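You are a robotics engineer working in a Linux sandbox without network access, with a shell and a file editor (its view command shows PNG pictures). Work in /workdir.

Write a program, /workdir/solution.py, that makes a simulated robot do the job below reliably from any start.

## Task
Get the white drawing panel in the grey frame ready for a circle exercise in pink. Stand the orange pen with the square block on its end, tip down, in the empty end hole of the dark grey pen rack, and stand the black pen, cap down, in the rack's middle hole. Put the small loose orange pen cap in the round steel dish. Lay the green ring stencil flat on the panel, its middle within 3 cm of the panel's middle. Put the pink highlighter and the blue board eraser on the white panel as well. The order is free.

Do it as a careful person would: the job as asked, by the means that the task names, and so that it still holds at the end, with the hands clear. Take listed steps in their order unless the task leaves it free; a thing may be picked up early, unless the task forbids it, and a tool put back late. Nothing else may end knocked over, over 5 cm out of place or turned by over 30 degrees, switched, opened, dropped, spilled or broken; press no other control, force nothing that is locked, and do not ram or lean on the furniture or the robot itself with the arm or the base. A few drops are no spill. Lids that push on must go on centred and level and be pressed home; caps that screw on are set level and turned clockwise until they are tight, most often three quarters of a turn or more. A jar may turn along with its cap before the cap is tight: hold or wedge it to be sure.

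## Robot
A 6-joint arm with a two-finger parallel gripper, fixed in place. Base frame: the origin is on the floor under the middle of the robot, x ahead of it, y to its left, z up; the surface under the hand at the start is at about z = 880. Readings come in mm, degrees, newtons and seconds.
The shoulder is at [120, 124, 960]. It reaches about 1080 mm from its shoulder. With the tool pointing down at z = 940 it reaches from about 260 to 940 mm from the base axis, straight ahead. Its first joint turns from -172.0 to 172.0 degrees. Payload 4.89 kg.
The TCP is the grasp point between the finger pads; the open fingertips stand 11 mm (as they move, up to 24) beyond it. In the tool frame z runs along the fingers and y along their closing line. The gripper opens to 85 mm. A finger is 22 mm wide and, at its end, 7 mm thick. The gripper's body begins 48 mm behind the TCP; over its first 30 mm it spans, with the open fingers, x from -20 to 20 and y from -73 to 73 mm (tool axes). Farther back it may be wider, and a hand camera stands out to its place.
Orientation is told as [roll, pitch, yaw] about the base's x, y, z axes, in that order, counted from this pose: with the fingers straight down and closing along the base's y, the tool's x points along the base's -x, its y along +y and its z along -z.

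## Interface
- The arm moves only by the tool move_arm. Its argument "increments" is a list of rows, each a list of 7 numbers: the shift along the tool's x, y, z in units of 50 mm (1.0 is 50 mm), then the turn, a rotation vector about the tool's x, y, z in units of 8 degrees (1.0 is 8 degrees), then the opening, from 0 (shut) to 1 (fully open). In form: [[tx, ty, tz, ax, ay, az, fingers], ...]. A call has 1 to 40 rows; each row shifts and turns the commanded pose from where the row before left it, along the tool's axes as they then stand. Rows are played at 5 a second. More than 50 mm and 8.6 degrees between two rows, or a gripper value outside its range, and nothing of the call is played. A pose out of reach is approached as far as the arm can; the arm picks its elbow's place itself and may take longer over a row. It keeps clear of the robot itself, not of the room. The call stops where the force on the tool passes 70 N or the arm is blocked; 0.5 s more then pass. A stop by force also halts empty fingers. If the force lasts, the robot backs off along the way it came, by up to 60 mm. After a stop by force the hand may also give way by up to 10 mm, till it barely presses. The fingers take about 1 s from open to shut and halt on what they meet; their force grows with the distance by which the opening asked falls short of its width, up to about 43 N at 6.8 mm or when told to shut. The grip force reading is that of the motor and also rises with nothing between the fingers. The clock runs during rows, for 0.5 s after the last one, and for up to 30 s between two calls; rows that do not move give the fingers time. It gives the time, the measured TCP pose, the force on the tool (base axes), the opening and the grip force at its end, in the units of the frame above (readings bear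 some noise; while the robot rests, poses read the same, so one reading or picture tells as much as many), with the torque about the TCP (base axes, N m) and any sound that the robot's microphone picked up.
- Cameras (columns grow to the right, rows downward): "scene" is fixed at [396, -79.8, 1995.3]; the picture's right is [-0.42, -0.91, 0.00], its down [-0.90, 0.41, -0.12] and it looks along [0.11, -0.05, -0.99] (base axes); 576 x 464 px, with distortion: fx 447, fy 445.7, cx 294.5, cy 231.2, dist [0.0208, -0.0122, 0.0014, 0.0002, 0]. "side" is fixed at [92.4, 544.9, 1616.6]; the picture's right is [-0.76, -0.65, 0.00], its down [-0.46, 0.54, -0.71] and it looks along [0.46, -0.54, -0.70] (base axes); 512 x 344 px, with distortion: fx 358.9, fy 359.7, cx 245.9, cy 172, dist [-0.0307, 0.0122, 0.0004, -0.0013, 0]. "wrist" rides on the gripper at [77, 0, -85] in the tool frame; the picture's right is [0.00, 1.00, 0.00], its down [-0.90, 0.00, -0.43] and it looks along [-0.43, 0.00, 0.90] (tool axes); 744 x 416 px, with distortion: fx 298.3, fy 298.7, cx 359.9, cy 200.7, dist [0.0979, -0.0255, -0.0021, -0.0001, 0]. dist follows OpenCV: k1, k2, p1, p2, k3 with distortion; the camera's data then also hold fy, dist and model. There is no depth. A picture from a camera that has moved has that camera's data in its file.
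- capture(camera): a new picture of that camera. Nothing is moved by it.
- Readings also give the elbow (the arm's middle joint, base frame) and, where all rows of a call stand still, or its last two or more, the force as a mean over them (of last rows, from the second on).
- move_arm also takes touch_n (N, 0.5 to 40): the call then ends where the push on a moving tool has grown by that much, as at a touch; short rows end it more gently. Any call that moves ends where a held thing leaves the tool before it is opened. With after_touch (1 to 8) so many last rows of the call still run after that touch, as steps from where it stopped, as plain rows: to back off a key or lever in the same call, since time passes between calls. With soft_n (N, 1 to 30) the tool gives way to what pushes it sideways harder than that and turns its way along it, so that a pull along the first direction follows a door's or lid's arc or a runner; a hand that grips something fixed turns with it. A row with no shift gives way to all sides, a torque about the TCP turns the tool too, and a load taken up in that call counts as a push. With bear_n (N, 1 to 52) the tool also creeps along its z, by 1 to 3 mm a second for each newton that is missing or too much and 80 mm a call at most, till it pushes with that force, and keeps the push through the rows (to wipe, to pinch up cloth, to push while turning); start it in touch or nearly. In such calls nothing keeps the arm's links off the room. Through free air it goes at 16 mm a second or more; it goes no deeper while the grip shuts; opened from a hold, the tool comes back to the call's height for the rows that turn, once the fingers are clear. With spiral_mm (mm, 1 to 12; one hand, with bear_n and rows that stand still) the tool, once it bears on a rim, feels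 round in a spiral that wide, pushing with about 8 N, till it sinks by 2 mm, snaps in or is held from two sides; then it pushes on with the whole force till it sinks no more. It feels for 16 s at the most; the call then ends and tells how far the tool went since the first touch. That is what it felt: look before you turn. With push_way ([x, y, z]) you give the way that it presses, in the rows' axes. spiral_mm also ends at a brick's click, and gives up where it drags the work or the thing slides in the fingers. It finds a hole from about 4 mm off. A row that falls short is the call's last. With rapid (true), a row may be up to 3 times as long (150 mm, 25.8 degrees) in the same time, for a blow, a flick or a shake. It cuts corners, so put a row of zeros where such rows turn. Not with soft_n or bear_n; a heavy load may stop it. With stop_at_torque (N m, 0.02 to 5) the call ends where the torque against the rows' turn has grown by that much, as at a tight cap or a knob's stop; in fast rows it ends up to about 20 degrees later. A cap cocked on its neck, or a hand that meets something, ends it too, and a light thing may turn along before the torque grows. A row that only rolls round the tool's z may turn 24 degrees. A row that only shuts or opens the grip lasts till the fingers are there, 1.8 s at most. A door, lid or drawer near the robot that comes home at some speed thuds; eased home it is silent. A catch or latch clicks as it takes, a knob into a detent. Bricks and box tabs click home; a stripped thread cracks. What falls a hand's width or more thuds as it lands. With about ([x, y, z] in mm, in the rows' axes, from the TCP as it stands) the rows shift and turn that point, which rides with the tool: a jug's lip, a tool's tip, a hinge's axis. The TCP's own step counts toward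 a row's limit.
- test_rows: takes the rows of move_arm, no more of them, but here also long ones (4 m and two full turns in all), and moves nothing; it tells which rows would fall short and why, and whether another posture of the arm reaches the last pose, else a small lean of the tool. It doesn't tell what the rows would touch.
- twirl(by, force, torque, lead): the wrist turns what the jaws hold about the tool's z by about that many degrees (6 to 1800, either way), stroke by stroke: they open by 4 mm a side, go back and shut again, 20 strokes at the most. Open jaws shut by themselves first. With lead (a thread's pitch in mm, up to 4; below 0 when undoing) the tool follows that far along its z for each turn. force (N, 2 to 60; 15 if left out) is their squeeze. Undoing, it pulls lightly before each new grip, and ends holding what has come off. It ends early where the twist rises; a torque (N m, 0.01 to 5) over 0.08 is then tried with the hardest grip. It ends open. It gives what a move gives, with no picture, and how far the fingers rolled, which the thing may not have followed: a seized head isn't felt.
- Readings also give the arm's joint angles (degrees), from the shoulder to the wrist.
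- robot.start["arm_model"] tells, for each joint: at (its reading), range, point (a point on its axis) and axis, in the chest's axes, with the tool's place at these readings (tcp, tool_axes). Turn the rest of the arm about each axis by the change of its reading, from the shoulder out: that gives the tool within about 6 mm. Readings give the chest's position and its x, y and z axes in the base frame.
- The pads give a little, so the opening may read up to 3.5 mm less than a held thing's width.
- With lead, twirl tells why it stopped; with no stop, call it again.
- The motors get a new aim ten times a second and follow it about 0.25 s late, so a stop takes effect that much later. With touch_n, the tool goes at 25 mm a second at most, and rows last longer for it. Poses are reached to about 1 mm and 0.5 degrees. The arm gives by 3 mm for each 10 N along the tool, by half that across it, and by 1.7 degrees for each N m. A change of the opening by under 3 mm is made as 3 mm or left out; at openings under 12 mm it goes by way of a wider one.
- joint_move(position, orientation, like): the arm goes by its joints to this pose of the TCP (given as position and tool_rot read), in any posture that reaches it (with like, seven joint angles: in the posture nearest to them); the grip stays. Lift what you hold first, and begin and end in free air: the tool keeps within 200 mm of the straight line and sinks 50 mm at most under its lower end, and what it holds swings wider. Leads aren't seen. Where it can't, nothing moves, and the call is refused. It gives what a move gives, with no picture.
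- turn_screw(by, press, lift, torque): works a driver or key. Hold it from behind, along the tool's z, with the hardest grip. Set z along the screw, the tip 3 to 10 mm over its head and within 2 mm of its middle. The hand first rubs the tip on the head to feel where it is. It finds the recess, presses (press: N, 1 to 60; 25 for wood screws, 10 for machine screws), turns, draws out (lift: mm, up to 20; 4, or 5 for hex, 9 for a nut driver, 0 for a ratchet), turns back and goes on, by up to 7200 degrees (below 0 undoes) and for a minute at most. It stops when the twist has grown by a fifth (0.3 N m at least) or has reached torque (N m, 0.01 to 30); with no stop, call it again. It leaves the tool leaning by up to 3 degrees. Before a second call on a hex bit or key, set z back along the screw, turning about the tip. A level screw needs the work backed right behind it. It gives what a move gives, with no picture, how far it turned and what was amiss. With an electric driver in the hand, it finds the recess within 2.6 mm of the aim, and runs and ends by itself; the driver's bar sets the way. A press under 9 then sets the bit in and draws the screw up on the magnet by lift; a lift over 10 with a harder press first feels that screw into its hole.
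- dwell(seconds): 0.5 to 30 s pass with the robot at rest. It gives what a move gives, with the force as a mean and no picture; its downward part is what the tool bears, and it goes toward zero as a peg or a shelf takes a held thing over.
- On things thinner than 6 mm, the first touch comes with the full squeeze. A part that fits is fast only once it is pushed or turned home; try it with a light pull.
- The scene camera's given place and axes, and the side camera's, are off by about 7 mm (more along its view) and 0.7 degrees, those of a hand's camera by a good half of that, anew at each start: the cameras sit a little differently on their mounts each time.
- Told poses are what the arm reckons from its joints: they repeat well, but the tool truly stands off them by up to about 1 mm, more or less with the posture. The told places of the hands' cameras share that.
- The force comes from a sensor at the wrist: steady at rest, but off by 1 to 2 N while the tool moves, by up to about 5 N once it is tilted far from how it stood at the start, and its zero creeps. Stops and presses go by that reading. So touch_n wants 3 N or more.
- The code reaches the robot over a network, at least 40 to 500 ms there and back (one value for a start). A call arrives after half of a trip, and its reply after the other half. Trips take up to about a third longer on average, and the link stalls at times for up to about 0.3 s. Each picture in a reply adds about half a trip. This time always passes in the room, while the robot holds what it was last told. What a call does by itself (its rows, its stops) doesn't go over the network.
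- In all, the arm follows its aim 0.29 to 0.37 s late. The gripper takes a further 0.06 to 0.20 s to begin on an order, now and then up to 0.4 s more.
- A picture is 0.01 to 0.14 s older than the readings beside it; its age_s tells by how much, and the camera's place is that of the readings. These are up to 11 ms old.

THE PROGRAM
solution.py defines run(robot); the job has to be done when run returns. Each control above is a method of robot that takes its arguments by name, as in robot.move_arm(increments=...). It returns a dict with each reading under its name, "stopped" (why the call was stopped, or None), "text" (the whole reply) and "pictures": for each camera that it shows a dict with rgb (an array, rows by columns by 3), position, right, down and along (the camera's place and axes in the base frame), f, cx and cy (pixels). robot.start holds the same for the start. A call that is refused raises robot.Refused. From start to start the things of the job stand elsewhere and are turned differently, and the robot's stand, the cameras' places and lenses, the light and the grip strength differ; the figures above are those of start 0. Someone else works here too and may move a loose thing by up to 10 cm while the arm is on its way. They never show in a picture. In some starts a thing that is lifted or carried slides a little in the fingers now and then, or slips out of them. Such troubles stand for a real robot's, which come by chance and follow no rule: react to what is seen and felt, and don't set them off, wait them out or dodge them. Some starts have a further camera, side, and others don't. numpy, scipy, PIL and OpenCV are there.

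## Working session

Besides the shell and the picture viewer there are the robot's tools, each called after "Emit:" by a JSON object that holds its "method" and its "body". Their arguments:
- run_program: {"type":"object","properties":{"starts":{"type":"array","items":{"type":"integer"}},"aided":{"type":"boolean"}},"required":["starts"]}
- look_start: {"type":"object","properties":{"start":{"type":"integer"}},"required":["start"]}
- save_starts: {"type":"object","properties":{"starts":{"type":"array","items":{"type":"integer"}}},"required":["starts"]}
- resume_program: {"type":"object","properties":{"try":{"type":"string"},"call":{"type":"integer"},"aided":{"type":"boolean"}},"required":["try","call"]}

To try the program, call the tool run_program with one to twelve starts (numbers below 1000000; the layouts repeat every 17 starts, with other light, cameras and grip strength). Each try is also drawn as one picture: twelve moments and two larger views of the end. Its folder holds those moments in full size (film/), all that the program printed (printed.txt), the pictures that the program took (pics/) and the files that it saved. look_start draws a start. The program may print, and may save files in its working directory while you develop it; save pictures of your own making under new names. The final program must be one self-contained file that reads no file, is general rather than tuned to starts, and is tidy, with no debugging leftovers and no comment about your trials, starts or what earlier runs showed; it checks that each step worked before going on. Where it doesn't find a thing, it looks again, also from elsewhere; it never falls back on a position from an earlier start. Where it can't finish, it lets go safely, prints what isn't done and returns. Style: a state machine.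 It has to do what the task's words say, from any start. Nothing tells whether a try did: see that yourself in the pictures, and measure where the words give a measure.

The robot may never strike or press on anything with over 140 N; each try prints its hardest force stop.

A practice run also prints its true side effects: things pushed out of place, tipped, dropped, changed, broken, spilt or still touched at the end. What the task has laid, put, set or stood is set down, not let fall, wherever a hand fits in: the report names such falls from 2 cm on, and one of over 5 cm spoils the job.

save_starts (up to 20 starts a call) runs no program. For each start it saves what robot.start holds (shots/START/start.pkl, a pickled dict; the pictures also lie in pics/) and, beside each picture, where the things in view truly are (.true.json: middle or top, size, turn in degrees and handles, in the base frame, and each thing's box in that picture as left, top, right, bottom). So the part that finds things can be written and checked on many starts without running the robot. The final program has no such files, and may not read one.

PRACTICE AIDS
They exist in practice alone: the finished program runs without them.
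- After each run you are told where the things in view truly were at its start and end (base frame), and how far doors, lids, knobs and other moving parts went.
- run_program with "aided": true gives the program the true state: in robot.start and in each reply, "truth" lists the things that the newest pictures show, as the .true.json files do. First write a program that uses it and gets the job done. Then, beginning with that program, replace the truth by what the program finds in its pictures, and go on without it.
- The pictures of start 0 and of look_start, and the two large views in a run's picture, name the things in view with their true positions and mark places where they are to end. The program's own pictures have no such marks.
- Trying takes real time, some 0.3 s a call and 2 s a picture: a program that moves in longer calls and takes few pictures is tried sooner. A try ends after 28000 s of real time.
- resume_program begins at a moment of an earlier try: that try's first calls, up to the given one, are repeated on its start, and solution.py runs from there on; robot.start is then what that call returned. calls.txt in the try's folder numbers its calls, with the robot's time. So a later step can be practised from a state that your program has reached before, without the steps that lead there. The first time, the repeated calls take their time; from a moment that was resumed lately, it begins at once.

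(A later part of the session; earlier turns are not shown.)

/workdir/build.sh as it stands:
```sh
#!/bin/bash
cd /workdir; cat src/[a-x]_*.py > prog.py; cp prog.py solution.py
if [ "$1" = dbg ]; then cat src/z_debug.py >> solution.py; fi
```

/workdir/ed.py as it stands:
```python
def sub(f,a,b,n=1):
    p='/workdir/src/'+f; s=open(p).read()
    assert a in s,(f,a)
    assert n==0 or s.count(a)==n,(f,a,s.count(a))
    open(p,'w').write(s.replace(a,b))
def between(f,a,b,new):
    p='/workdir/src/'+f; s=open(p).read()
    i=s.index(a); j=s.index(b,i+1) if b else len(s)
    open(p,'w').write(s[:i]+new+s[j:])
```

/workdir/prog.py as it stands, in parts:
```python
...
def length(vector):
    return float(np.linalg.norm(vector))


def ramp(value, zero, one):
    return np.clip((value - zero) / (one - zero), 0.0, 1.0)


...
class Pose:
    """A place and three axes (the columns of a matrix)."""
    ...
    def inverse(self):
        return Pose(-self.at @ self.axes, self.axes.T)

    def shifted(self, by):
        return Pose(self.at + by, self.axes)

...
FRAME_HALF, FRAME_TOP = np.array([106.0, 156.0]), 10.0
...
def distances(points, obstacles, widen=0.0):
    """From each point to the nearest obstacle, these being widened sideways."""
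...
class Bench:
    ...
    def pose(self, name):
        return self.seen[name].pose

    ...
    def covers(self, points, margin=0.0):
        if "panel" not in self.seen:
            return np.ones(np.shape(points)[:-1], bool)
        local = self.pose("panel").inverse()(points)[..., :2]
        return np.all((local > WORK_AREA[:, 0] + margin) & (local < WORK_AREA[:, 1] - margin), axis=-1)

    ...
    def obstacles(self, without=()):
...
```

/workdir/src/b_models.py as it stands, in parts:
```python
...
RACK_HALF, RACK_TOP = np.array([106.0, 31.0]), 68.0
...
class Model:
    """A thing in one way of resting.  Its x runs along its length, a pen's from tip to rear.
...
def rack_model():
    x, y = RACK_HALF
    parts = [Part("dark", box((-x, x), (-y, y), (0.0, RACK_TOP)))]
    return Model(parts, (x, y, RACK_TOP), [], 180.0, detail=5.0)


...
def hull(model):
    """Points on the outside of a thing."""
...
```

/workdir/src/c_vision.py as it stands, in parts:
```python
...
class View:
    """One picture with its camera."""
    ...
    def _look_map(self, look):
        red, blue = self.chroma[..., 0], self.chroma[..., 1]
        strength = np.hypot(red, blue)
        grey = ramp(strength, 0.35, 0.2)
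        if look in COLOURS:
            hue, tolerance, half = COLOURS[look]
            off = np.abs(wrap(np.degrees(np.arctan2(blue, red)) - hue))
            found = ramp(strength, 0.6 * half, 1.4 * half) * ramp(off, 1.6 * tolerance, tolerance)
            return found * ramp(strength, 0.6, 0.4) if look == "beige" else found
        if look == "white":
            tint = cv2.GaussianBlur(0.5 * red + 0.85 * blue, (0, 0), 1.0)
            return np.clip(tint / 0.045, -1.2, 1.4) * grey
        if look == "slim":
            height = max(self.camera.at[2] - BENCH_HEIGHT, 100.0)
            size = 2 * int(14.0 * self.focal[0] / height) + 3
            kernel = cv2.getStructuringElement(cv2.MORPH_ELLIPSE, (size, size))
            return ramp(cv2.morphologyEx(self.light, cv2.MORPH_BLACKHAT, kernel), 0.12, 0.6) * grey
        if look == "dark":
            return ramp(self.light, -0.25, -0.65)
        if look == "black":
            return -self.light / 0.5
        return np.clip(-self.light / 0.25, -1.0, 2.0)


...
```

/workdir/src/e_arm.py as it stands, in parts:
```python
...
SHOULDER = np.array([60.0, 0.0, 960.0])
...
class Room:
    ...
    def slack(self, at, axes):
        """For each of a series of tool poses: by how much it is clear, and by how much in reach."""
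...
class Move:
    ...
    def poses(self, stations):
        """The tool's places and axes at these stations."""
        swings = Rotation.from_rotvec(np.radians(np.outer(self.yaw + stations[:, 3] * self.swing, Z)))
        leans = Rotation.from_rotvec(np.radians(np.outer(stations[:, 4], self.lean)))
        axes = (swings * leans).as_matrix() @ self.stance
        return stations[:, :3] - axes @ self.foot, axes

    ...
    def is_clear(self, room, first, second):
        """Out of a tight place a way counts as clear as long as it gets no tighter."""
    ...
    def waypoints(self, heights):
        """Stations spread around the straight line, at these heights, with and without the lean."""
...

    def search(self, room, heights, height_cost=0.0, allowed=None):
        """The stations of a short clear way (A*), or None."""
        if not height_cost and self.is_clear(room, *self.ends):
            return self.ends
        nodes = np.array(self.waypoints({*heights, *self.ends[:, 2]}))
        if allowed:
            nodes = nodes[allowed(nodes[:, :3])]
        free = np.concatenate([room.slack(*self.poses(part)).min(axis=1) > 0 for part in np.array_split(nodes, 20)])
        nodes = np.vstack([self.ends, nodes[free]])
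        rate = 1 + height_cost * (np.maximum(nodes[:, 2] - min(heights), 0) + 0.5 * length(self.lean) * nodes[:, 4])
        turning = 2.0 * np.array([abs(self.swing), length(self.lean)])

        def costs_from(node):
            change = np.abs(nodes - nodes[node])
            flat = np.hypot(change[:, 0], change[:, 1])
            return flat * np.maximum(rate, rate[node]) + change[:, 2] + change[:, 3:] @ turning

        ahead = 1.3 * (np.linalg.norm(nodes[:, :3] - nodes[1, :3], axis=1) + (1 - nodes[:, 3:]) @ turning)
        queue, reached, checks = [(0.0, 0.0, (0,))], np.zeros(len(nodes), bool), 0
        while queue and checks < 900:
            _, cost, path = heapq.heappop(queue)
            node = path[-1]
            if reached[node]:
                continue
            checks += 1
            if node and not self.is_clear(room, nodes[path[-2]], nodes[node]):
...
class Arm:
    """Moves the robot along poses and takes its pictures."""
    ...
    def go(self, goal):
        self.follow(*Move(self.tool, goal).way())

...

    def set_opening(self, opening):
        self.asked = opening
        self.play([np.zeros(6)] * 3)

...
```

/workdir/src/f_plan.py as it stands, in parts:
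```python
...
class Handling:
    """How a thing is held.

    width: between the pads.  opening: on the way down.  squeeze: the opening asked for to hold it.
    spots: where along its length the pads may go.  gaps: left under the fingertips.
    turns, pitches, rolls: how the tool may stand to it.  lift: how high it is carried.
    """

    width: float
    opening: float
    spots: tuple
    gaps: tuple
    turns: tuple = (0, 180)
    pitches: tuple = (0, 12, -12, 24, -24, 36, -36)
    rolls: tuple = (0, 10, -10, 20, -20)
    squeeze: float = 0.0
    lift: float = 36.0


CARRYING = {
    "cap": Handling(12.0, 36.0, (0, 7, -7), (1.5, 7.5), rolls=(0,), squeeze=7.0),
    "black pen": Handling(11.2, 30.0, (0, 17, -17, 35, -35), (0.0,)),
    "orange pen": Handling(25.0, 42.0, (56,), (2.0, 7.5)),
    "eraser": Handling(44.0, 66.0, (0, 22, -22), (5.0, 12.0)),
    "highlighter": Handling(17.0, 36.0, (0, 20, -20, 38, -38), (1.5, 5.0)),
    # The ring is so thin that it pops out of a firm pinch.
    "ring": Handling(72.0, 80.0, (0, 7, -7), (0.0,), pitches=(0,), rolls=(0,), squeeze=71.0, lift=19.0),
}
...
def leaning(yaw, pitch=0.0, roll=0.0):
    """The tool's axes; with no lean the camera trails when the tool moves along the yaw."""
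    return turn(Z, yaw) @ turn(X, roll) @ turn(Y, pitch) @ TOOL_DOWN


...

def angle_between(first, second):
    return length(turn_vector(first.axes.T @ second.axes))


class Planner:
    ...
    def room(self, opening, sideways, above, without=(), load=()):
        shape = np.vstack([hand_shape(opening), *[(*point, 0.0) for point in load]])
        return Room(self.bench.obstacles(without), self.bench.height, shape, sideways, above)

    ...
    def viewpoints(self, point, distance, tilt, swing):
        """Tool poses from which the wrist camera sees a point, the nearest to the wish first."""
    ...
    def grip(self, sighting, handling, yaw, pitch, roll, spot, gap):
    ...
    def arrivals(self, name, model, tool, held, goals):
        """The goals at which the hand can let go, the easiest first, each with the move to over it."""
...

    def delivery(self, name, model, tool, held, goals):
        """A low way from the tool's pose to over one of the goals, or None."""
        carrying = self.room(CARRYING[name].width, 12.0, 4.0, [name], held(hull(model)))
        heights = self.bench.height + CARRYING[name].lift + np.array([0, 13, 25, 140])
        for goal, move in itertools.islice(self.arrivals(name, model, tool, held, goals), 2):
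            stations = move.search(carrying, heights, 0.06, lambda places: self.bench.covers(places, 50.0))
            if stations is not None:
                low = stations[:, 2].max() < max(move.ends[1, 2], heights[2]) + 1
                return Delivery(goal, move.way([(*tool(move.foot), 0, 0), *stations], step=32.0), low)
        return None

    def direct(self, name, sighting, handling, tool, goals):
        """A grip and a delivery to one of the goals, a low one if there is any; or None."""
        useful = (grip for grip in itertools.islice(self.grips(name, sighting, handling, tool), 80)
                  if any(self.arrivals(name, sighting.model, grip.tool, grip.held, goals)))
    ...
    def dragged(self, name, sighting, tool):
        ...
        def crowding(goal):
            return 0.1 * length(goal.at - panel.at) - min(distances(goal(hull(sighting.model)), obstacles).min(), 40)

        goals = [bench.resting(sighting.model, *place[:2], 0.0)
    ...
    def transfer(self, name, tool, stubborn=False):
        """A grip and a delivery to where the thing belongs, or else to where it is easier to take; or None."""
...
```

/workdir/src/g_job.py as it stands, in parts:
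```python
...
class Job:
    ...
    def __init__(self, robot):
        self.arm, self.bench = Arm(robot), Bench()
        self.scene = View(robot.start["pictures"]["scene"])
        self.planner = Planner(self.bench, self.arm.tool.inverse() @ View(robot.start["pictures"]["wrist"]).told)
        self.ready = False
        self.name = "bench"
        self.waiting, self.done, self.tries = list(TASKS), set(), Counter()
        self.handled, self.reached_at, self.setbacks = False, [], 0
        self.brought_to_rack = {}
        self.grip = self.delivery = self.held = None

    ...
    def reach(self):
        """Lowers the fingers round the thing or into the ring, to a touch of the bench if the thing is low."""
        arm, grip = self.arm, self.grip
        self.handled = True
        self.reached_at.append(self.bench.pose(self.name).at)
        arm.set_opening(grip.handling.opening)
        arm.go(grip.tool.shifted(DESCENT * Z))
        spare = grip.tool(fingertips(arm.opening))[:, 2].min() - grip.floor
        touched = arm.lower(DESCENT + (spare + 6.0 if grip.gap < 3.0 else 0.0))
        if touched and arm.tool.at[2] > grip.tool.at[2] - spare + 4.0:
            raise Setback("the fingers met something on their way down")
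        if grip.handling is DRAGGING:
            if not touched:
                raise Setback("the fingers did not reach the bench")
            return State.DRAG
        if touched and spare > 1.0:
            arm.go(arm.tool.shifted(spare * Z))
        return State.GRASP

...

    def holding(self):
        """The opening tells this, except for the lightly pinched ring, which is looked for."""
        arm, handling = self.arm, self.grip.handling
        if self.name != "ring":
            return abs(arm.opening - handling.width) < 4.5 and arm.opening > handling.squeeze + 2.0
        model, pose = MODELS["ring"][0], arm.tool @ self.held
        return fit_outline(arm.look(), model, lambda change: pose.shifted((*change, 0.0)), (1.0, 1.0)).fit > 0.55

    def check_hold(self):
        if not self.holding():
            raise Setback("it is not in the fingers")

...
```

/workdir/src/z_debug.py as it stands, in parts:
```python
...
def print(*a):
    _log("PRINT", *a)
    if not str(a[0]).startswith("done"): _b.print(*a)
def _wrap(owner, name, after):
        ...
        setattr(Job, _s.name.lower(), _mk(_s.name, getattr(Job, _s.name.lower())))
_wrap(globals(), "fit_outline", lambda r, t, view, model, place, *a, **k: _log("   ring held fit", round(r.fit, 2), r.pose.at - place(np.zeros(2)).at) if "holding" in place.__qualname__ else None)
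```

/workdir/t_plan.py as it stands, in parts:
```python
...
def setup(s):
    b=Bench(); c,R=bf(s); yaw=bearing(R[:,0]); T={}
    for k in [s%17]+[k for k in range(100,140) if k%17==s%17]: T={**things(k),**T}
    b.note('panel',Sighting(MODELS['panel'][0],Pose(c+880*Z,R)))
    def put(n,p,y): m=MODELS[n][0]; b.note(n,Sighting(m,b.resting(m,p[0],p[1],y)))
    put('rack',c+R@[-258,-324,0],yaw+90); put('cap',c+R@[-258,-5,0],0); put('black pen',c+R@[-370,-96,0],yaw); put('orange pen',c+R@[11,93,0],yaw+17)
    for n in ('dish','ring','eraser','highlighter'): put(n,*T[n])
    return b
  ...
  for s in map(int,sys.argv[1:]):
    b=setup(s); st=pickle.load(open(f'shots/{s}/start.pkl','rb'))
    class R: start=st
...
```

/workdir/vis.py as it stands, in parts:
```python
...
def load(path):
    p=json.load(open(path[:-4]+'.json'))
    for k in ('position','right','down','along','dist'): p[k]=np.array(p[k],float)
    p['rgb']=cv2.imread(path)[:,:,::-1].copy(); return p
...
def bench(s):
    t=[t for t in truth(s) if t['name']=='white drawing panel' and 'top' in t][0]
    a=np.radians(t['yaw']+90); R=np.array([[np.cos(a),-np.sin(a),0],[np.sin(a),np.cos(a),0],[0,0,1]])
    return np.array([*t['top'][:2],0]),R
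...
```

```bash
cd /workdir && grep -h "'firm'" runs/024_start0/log.txt | cut -c1-260 | head -4; grep -h "'heavy'" runs/024_start0/log.txt | cut -c1-260 | head -3; head -30 runs/024_start0/calls.txt; cat lg.sh; ./lg.sh 019_start0 ring | tail -40 | cut -c1-200
```

```text
{'v': 'firm', 'rel': 264.9, 'spot': 5.0, 'z0': np.float64(893.0), 'o': 71.6, 'g': 16.3, 'Fz': 7.0, 'M': [-0.05, 0.07, -0.04], 'rot': [0.0, -0.1], 'eo': 71.6, 'eg': 20.0, 'dur': 6.1, 'ok': True, 'moved': 74, 'lost': ''}
{'v': 'firm', 'rel': 237.1, 'spot': -5.3, 'z0': np.float64(893.1), 'o': 71.9, 'g': 16.7, 'Fz': 6.7, 'M': [0.03, 0.05, 0.03], 'rot': [0.0, -0.2], 'eo': 71.9, 'eg': 20.3, 'dur': 6.1, 'ok': True, 'moved': 74, 'lost': ''}
{'v': 'firm', 'rel': 285.7, 'spot': -0.7, 'z0': np.float64(893.1), 'o': 71.9, 'g': 20.5, 'Fz': 7.3, 'M': [0.08, -0.06, -0.03], 'rot': [0.0, -0.1], 'ok': False, 'moved': 6, 'lost': 1.4}
{'v': 'firm', 'rel': 328.3, 'spot': 0.8, 'z0': np.float64(893.2), 'o': 71.9, 'g': 16.6, 'Fz': 7.3, 'M': [0.07, -0.06, -0.02], 'rot': [0.0, 0.0], 'ok': False, 'moved': 2, 'lost': 2.0}
{'v': 'heavy', 'rel': 284.2, 'spot': -5.4, 'z0': np.float64(893.0), 'o': 71.9, 'g': 18.9, 'Fz': 19.1, 'M': [0.15, 0.07, -0.01], 'rot': [0.0, -0.1], 'eo': 71.9, 'eg': 17.0, 'dur': 6.1, 'ok': True, 'moved': 75, 'lost': ''}
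{'v': 'heavy', 'rel': 304.2, 'spot': -0.8, 'z0': np.float64(893.2), 'o': 71.6, 'g': 16.2, 'Fz': 19.2, 'M': [-0.07, 0.14, -0.01], 'rot': [0.0, 0.1], 'eo': 71.6, 'eg': 19.9, 'dur': 6.3, 'ok': True, 'moved': 78, 'lost': ''}
{'v': 'heavy', 'rel': 272.9, 'spot': 5.7, 'z0': np.float64(893.1), 'o': 71.6, 'g': 20.2, 'Fz': 19.2, 'M': [0.19, -0.09, -0.02], 'rot': [0.0, -0.2], 'eo': 71.6, 'eg': 18.9, 'dur': 6.1, 'ok': True, 'moved': 70, 'lost': ''}
1 4.2 s move_arm
2 6.5 s move_arm
3 6.7 s capture
4 9.4 s move_arm
5 11.4 s move_arm
6 13.2 s move_arm
7 15.4 s move_arm
8 17.0 s move_arm
9 18.9 s move_arm
10 21.4 s move_arm
11 21.7 s capture
12 24.4 s move_arm
13 26.4 s move_arm
14 28.3 s move_arm
15 30.6 s move_arm
16 32.3 s move_arm
17 34.0 s move_arm
18 35.7 s move_arm
19 42.4 s move_arm
20 44.9 s move_arm
21 46.6 s move_arm
22 48.9 s move_arm
23 49.2 s capture
24 51.7 s move_arm
25 53.7 s move_arm
26 56.0 s move_arm
27 62.1 s move_arm
28 64.6 s move_arm
29 66.3 s move_arm
30 68.6 s move_arm
#!/bin/bash
# lg.sh run name  -> the part of the log about one thing
awk -v n="$2" '/^[A-Z_]+ /&&!/^PRINT/{on=index($0,n)>0} on' runs/$1/log.txt | sed -e 's/stopped in row \([0-9]*\): the force.*/TOUCH/' -e 's/; the commanded pose.*//' -e 's/\.0\([],]\)/\1/g' -e 's/array//g' -e 's/np.float64//g' -e 's/^ *//' | cut -c1-190
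search ring r=224 0.2s [(0.98, [400, -474, 881], 0)] true-est [-0.9  0.2  0. ]
APPROACH ring
plan 0.4s (([ 399.9, -474.2,  895.8]), ([   0.,    0., -100.]), 0, 'goal', ([801.2,  74.1, 886. ]), 33)
mv t=387.1 n=8 [399.8, -474.5, 1001.6] [-0.1, 0, -59.5] F[-0.1, -0.1, 1] o=85.3/85 g=0.1  
PIC 38 wrist t=387.1
search ring r=130 0.2s [(1, [400, -474, 881], 0)] true-est [-0.8  0.4  0. ]
plan 0.3s (([ 399.8, -474.4,  895.8]), ([   0.,    0., -100.]), 0, 'goal', ([801.2,  74.1, 886. ]), 33)
REACH ring
mv t=389.6 n=3 [399.8, -474.5, 1001.7] [-0.1, 0, -59.5] F[0.1, -0.2, 1] o=82.4/82 g=0.1  
mv t=391.5 n=5 [399.8, -474.8, 932.3] [0.3, -0.2, -59.5] F[0, -0.5, 1.4] o=82.4/82 g=0.0  
mv t=395.4 n=17 touch [400.1, -474.8, 892.3] [0.2, -0.1, -59.5] F[0.7, 0.1, 1.8] o=82.4/82 g=0.2 TOUCH
GRASP ring
mv t=397.3 n=3 [399.4, -475.3, 896] [0, -0.2, -59.5] F[-1.8, -1.5, 10] o=71.9/68 g=16.5  
CARRY ring
mv t=405.0 n=34 [802.4, 73.2, 914.6] [0.2, -0.3, 0.1] F[-0.6, -0.1, 0.7] o=71.9/68 g=20.4  
SET_DOWN ring
mv t=407.2 n=10 touch [803.4, 72.7, 901.3] [0.1, -0.3, 0.1] F[0.2, -0.1, 1.2] o=71.9/68 g=20.4 TOUCH
RELEASE ring
mv t=409.1 n=3 [803.4, 72.7, 901.3] [0.1, -0.3, 0.1] F[0.1, -0.3, 0.5] o=84.1/84 g=0.0  
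mv t=411.0 n=5 [803, 72.8, 965.8] [0.1, -0.3, 0.1] F[-0.1, -0.2, 0.5] o=84.1/84 g=0.1  
mv t=412.5 n=3 [803, 72.8, 965.7] [0.1, -0.3, 0.1] F[-0.1, -0.4, 0.3] o=84.1/85 g=0.0  
FIND ring
mv t=415.1 n=8 [691.2, 61.9, 1075.7] [-0.2, -25.2, 5.5] F[-0.2, -0.3, 1.5] o=84.1/85 g=0.1  
PIC 39 wrist t=415.1
search ring r=224 0.4s [(1, [803, 73, 886], 0)] true-est [-0.2  0.5  0. ]
CHOOSE ring
FIND ring
mv t=443.9 n=5 [690.1, 61.6, 1075.1] [0, -25.6, 5.3] F[-0.5, 0, 1.2] o=84.1/85 g=0.1  
PIC 45 wrist t=443.9
search ring r=224 0.3s [(1, [803, 73, 886], 0)] true-est [-0.1  0.3  0. ]
CHOOSE ring
FINISH ring
mv t=447.2 n=8 [537.8, 46.3, 1189.8] [0, 0.2, 6] F[-0.3, -0.3, 0.9] o=84.1/85 g=0.2  
mv t=449.7 n=8 [540.3, -0.6, 1190] [0, 0.1, -0.1] F[-0.3, 0.2, 0.9] o=84.1/85 g=0.0  
PRINT done: put the orange pen cap in the dish
PRINT done: stand the black pen in the rack's middle hole
PRINT done: stand the orange pen in the rack's end hole
PRINT done: put the eraser on the panel
PRINT done: put the highlighter on the panel
PRINT done: lay the ring stencil in the middle of the panel
```

```bash
cd /workdir && cp -r src src_bak2 && python - <<'E'
from ed import *
# 1 rack
sub('c_vision.py','return ramp(self.light, -0.25, -0.65)','return np.clip(-self.light / 0.4, 0.0, 3.0)')
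sub('b_models.py','return Model(parts, (x, y, RACK_TOP), [], 180.0, detail=5.0)','return Model(parts, (x, y, RACK_TOP), [], 180.0, detail=5.0, least_fit=0.55)')
# 2 ring
sub('f_plan.py','''    # The ring is so thin that it pops out of a firm pinch.
    "ring": Handling(72.0, 80.0, (0, 7, -7), (0.0,), pitches=(0,), rolls=(0,), squeeze=71.0, lift=19.0),''',
'''    # The ring is so thin that the pads only get its edge if they bear on the bench.
    "ring": Handling(72.0, 80.0, (0, 7, -7), (0.0,), pitches=(0,), rolls=(0,), squeeze=68.0, lift=19.0, press=6.0),''')
sub('f_plan.py','''    turns, pitches, rolls: how the tool may stand to it.  lift: how high it is carried.
''','''    turns, pitches, rolls: how the tool may stand to it.  lift: how high it is carried.
    press: how far under the bench's top the fingertips are aimed while they shut.
''')
sub('f_plan.py','''    lift: float = 36.0
''','''    lift: float = 36.0
    press: float = 0.0
''')
sub('e_arm.py','''    def set_opening(self, opening):''','''    def press(self, by):
        """Aims the tool below what it touches, so that it bears on it."""
        goal = self.tool.shifted(-by * Z)
        self.go(goal)
        self.aim = goal

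    def set_opening(self, opening):''')
sub('g_job.py','''        if touched and spare > 1.0:
''','''        if grip.handling.press:
            arm.press(grip.handling.press)
        elif touched and spare > 1.0:
''')
between('g_job.py','    def holding(self):','    def check_hold','''    def holding(self):
        opening, handling = self.arm.opening, self.grip.handling
        return abs(opening - handling.width) < 4.5 and opening > handling.squeeze + 2.0

''')
s=open('src/z_debug.py').read(); i=s.index('_wrap(globals(), "fit_outline"'); open('src/z_debug.py','w').write(s[:i])
E
./build.sh
cat > t_routes.py <<'E'
from t_plan import *
import cv2
ims=[]
for s in range(17):
    b=setup(s); st=pickle.load(open(f'shots/{s}/start.pkl','rb'))
    class R: start=st
    tool=Arm(R).tool; P=Planner(b,tool.inverse()@View(st['pictures']['wrist']).told); pl=b.pose('panel'); inv=pl.inverse()
    im=np.full((300,440,3),255,np.uint8)
    def px(p):
        l=inv(p); return np.stack([(450-l[...,1])*0.35,(330-l[...,0])*0.35],-1).astype(np.int32)
    xs,ys=np.meshgrid(330-np.arange(300)/.35,450-np.arange(440)/.35,indexing='ij')
    pts=pl(np.stack([xs,ys,0*xs+3],-1))
    im[np.linalg.norm((pts-SHOULDER)[...,:2],axis=-1)>800]=(235,235,255)
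    im[np.linalg.norm((pts-SHOULDER)[...,:2],axis=-1)>870]=(205,205,255)
    im[distances(pts,b.obstacles())<0]=170
    tool=Pose(SHOULDER+(480,0,230),leaning(0)); txt=''
    for n,col in zip(['cap','black pen','orange pen','orange pen','eraser','highlighter','ring'],[(0,0,255),(0,0,0),(0,140,255),(0,140,255),(255,0,0),(200,0,255),(0,160,0)]):
        vp=next(P.viewpoints(b.pose(n).at,320,0,0),None)
        r=P.transfer(n,vp)
        if not r: txt+=f' {n}:NO'; continue
        g,d=r; at,ax=d.way; way=np.array([Pose(a,x)(g.held.at) for a,x in zip(at,ax)])
        lows=np.array([Pose(a,x)(g.held(hull(b.seen[n].model)))[:,2].min() for a,x in zip(at,ax)])-880
        cv2.polylines(im,[px(way)],False,col,1,cv2.LINE_AA)
        txt+=f' {n[:3]}:{len(at)}r h{np.median(lows):.0f}/{lows.max():.0f} R{np.linalg.norm((way-SHOULDER)[:,:2],axis=1).max():.0f}'
        b.seen[n].pose=d.goal
    print(s,txt); cv2.putText(im,str(s),(5,20),0,0.6,(0,0,0)); ims.append(im)
while len(ims)%4: ims.append(ims[0]*0)
cv2.imwrite('v/routes.png',np.vstack([np.hstack(ims[i:i+4]) for i in range(0,len(ims),4)]))
E
export OMP_NUM_THREADS=1 OPENBLAS_NUM_THREADS=1; time python t_routes.py
```

```text
0  cap:17r h36/51 R509 bla:41r h43/110 R657 ora:16r h31/31 R767 ora:34r h98/110 R573 era:17r h36/36 R756 hig:17r h36/36 R874 rin:33r h19/19 R742
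1  cap:14r h51/51 R534 bla:37r h31/110 R652 ora:16r h31/31 R758 ora:34r h98/110 R589 era:18r h36/36 R909 hig:14r h36/36 R741 rin:39r h19/19 R797
2  cap:17r h36/51 R534 bla:35r h32/110 R642 ora:16r h31/31 R816 ora:33r h98/110 R594 era:21r h36/36 R875 hig:10r h36/36 R815 rin:41r h19/19 R794
3  cap:21r h36/51 R586 bla:43r h67/110 R610 ora:16r h31/31 R719 ora:37r h98/110 R568 era:18r h36/36 R787 hig:13r h36/36 R688 rin:34r h19/19 R692
4  cap:18r h36/51 R556 bla:39r h30/110 R657 ora:16r h31/31 R767 ora:34r h98/110 R573 era:22r h36/36 R779 hig:12r h36/36 R781 rin:39r h19/19 R742
5  cap:19r h36/51 R560 bla:39r h30/110 R657 ora:16r h31/31 R767 ora:34r h98/110 R573 era:21r h36/36 R888 hig:14r h36/36 R738 rin:41r h19/19 R798
6  cap:21r h36/51 R649 bla:43r h34/110 R687 ora:18r h31/31 R821 ora:30r h92/110 R616 era:18r h36/36 R818 hig:25r h36/36 R880 rin:40r h19/19 R806
7  cap:12r h51/51 R448 bla:49r h33/110 R534 ora:18r h31/31 R727 ora:33r h98/110 R561 era:21r h36/36 R714 hig:21r h36/36 R827 rin:37r h19/19 R766
8  cap:20r h36/51 R628 bla:39r h30/110 R657 ora:16r h31/31 R767 ora:34r h98/110 R573 era:22r h36/36 R962 hig:10r h36/36 R738 rin:40r h19/19 R768
9  cap:19r h36/51 R593 bla:42r h46/176 R620 ora:16r h31/31 R826 ora:30r h54/110 R586 era:18r h36/36 R907 hig:17r h36/36 R858 rin:37r h19/19 R849
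10  cap:14r h51/51 R481 bla:43r h67/110 R610 ora:16r h31/31 R719 ora:37r h98/110 R568 era:21r h36/36 R816 hig:10r h36/36 R726 rin:37r h19/19 R739
11  cap:18r h36/51 R572 bla:39r h30/110 R644 ora:16r h31/31 R780 ora:34r h98/110 R560 era:24r h36/36 R920 hig:15r h36/36 R739 rin:40r h19/19 R748
12  cap:18r h36/51 R480 bla:37r h31/110 R652 ora:16r h31/31 R758 ora:34r h98/110 R589 era:20r h34/36 R880 hig:16r h36/36 R743 rin:32r h19/19 R738
13  cap:17r h36/51 R499 bla:49r h33/110 R577 ora:19r h31/31 R777 ora:33r h98/110 R574 era:20r h36/36 R850 hig:11r h36/36 R800 rin:36r h19/19 R816
14  cap:13r h51/51 R553 bla:35r h32/110 R658 ora:17r h31/31 R835 ora:28r h98/110 R582 era:21r h34/36 R908 hig:19r h36/36 R805 rin:22r h0/0 R645
15  cap:20r h40/51 R430 bla:43r h67/110 R628 ora:16r h31/31 R709 ora:36r h98/110 R574 era:24r h36/36 R730 hig:18r h36/36 R785 rin:35r h19/19 R688
16  cap:20r h40/51 R462 bla:43r h67/110 R610 ora:16r h31/31 R719 ora:37r h98/110 R568 era:24r h36/36 R880 hig:9r h36/36 R715 rin:35r h19/19 R692
real	2m51.573s
user	2m45.463s
sys	0m5.300s
```

View /workdir/v/routes.png

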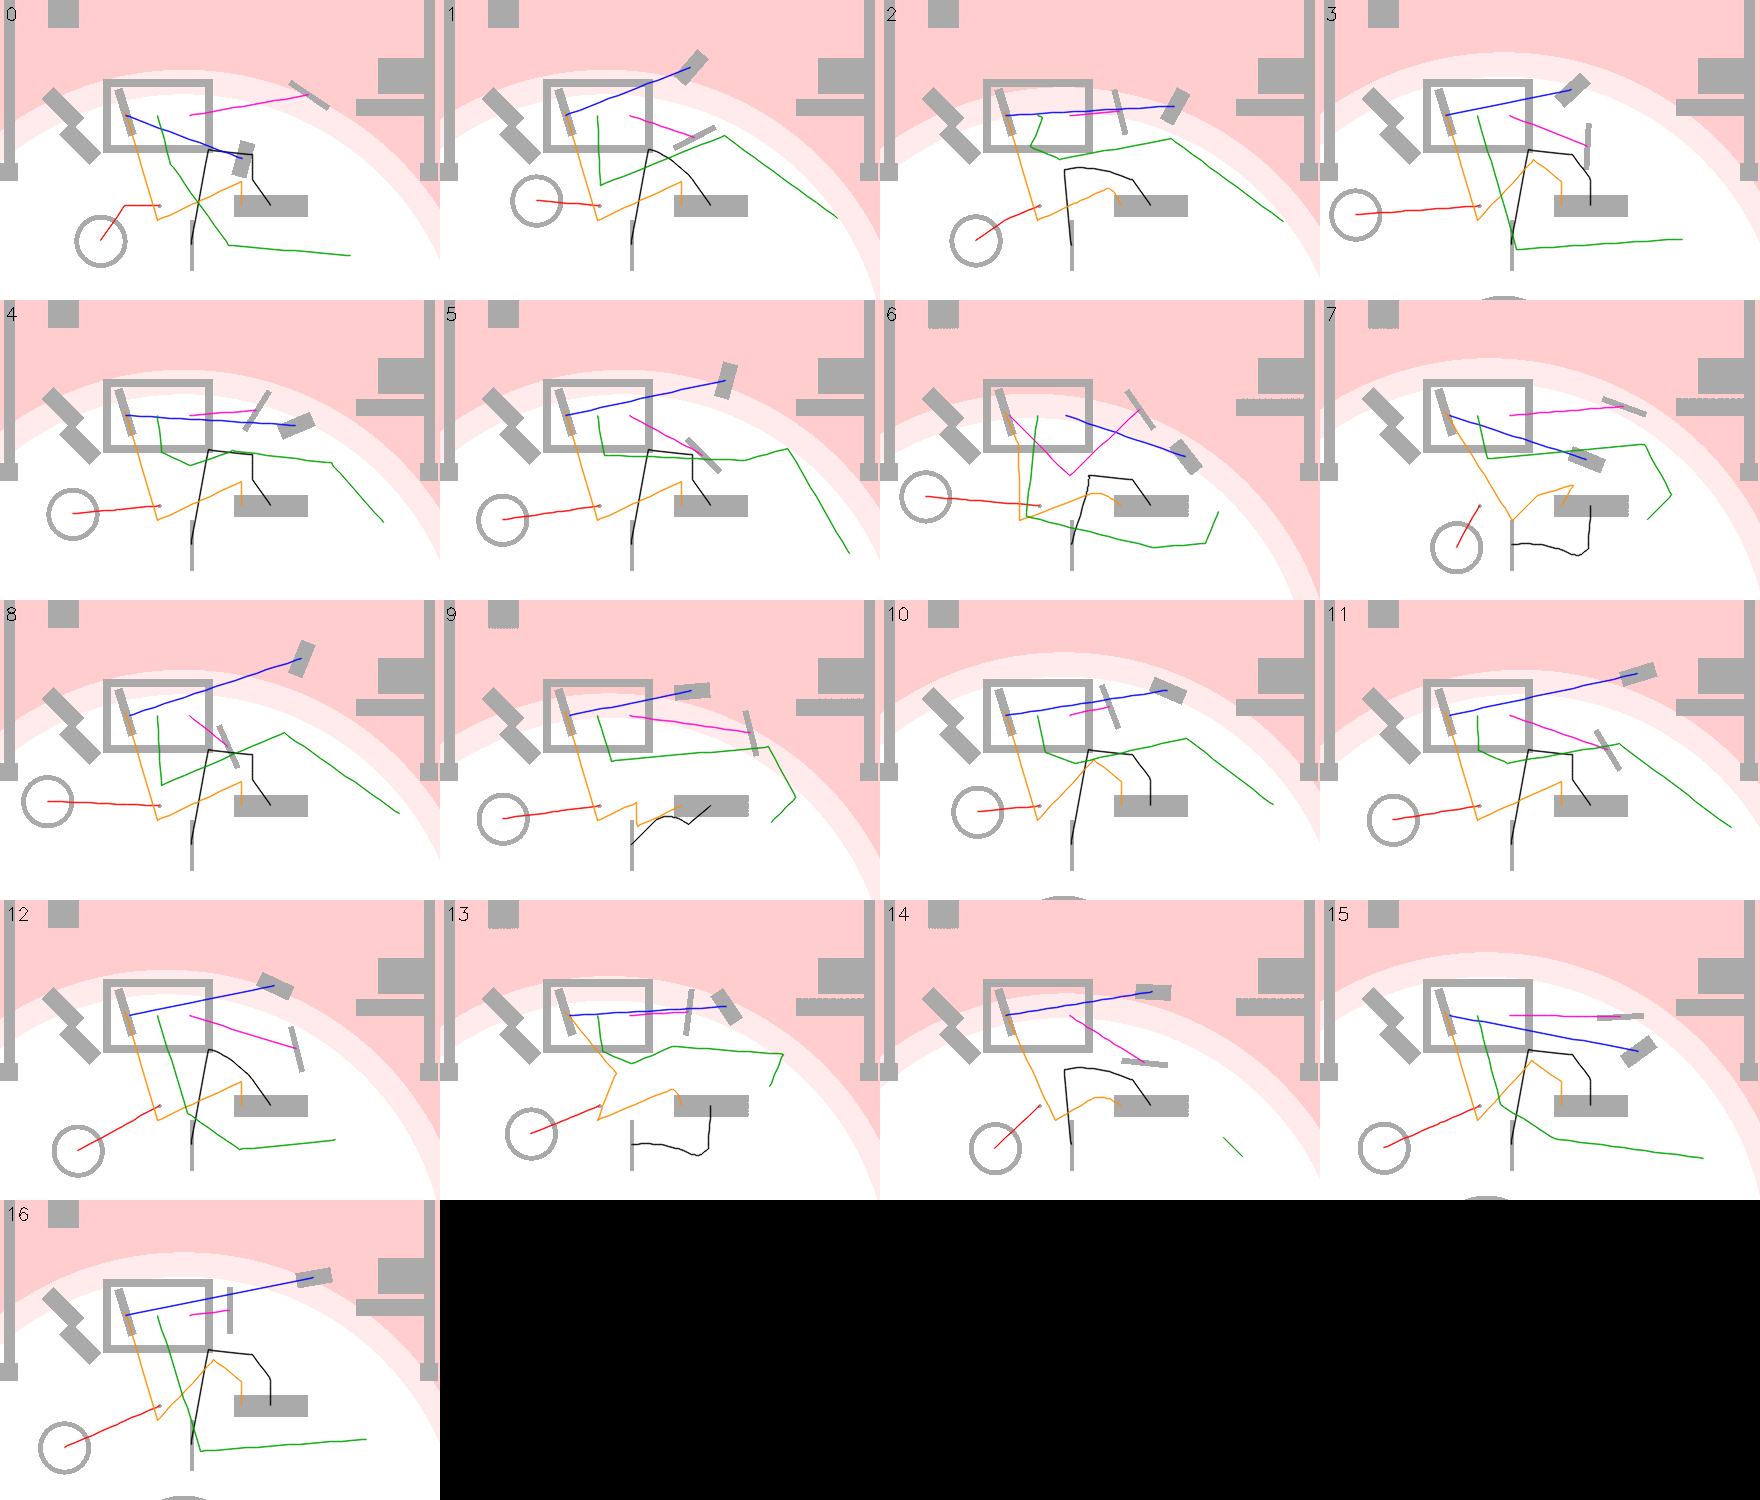

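```bash
cd /workdir && python - <<'E'
from ed import *
between('e_arm.py','    def search(self, room','        ahead = 1.3','''    def search(self, room, heights, risk=None, allowed=None):
        """The stations of a short clear way (A*), or None.  Where there is risk, the way counts as longer."""
        if not risk and self.is_clear(room, *self.ends):
            return self.ends
        nodes = np.array(self.waypoints({*heights, *self.ends[:, 2]}))
        if allowed:
            nodes = nodes[allowed(nodes[:, :3])]
        free = np.concatenate([room.slack(*self.poses(part)).min(axis=1) > 0 for part in np.array_split(nodes, 20)])
        nodes = np.vstack([self.ends, nodes[free]])
        turning = 2.0 * np.array([abs(self.swing), length(self.lean)])

        def costs_from(node):
            change, rate = np.abs(nodes - nodes[node]), 1.0
            if risk:
                rate += risk(np.linspace(nodes[node, :3], nodes[:, :3], 9)).mean(axis=0)
                rate += 0.03 * length(self.lean) * np.maximum(nodes[:, 4], nodes[node, 4])
            return np.hypot(change[:, 0], change[:, 1]) * rate + change[:, 2] + change[:, 3:] @ turning

''')
between('f_plan.py','    def delivery(self','            if stations is not None','''    def delivery(self, name, model, tool, held, goals):
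        """A low way from the tool's pose to over one of the goals, or None."""
        bench, handling = self.bench, CARRYING[name]
        carrying = self.room(handling.width, 12.0, 4.0, [name], held(hull(model)))
        heights = bench.height + handling.lift + np.array([0, 13, 25, 140])

        def risk(places):
            """If the thing slips out, it should not fall far, nor land on the frame or far from the robot."""
            at_frame = np.all(np.abs(bench.pose("panel").inverse()(places)[..., :2]) < FRAME_HALF + 50, axis=-1)
            return 0.06 * np.maximum(places[..., 2] - heights[0], 0) + 0.75 * np.maximum(at_frame, remoteness(places))

        for goal, move in itertools.islice(self.arrivals(name, model, tool, held, goals), 2):
            stations = move.search(carrying, heights, risk, lambda places: bench.covers(places, 50.0))
''')
sub('f_plan.py','''def angle_between(first''','''def remoteness(points):
    """0 within easy reach, 1 where the tool can hardly be brought down straight."""
    return ramp(np.linalg.norm((points - SHOULDER)[..., :2], axis=-1), 760.0, 860.0)


def angle_between(first''')
sub('f_plan.py','''            return 0.1 * length(goal.at - panel.at) - min(distances(goal(hull(sighting.model)), obstacles).min(), 40)
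''','''            free = min(distances(goal(hull(sighting.model)), obstacles).min(), 40)
            return 0.1 * length(goal.at - panel.at) + 50 * remoteness(goal.at) - free
''')
E
./build.sh; export OMP_NUM_THREADS=1 OPENBLAS_NUM_THREADS=1; time python t_routes.py
```

```text
0  cap:17r h36/51 R509 bla:41r h43/110 R657 ora:16r h31/31 R767 ora:34r h98/110 R573 era:17r h36/36 R756 hig:17r h36/36 R874 rin:33r h19/19 R742
1  cap:14r h51/51 R534 bla:37r h31/110 R652 ora:16r h31/31 R758 ora:34r h98/110 R589 era:18r h36/36 R909 hig:14r h36/36 R741 rin:39r h19/19 R797
2  cap:17r h36/51 R534 bla:35r h32/110 R642 ora:16r h31/31 R816 ora:33r h98/110 R594 era:21r h36/36 R875 hig:10r h36/36 R815 rin:39r h19/19 R794
3  cap:21r h36/51 R586 bla:43r h67/110 R610 ora:16r h31/31 R719 ora:37r h98/110 R568 era:18r h36/36 R787 hig:13r h36/36 R688 rin:34r h19/19 R692
4  cap:18r h36/51 R556 bla:39r h30/110 R657 ora:16r h31/31 R767 ora:34r h98/110 R573 era:22r h36/36 R779 hig:12r h36/36 R781 rin:37r h19/19 R742
5  cap:19r h36/51 R560 bla:39r h30/110 R657 ora:16r h31/31 R767 ora:34r h98/110 R573 era:21r h36/36 R888 hig:14r h36/36 R738 rin:38r h19/19 R742
6  cap:21r h36/51 R649 bla:43r h34/110 R687 ora:18r h31/31 R821 ora:30r h92/110 R616 era:18r h36/36 R818 hig:25r h36/36 R880 rin:40r h19/19 R806
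7  cap:12r h51/51 R448 bla:49r h33/110 R534 ora:18r h31/31 R727 ora:33r h98/110 R561 era:21r h36/36 R714 hig:21r h36/36 R827 rin:38r h19/19 R777
8  cap:20r h36/51 R628 bla:39r h30/110 R657 ora:16r h31/31 R767 ora:34r h98/110 R573 era:22r h36/36 R962 hig:10r h36/36 R738 rin:41r h19/19 R768
9  cap:19r h36/51 R593 bla:42r h46/176 R620 ora:16r h31/31 R826 ora:28r h98/110 R586 era:18r h36/36 R907 hig:17r h36/36 R858 rin:37r h19/19 R806
10  cap:14r h51/51 R481 bla:43r h67/110 R610 ora:16r h31/31 R719 ora:37r h98/110 R568 era:21r h36/36 R816 hig:10r h36/36 R726 rin:37r h19/19 R739
11  cap:18r h36/51 R572 bla:39r h30/110 R644 ora:16r h31/31 R780 ora:34r h98/110 R560 era:26r h36/36 R920 hig:15r h36/36 R739 rin:40r h19/19 R748
12  cap:18r h36/51 R480 bla:37r h31/110 R652 ora:16r h31/31 R758 ora:34r h98/110 R589 era:20r h34/36 R880 hig:16r h36/36 R743 rin:32r h19/19 R738
13  cap:17r h36/51 R499 bla:49r h33/110 R577 ora:19r h31/31 R777 ora:33r h98/110 R574 era:20r h36/36 R850 hig:11r h36/36 R800 rin:36r h19/19 R816
14  cap:13r h51/51 R553 bla:35r h32/110 R658 ora:17r h31/31 R835 ora:28r h98/110 R582 era:21r h34/36 R908 hig:19r h36/36 R805 rin:22r h0/0 R645
15  cap:20r h40/51 R430 bla:43r h67/110 R628 ora:16r h31/31 R709 ora:36r h98/110 R574 era:24r h36/36 R730 hig:18r h36/36 R785 rin:35r h19/19 R688
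16  cap:20r h40/51 R462 bla:43r h67/110 R610 ora:16r h31/31 R719 ora:37r h98/110 R568 era:26r h36/36 R880 hig:9r h36/36 R715 rin:35r h19/19 R692
real	3m6.239s
user	3m0.189s
sys	0m5.054s
```

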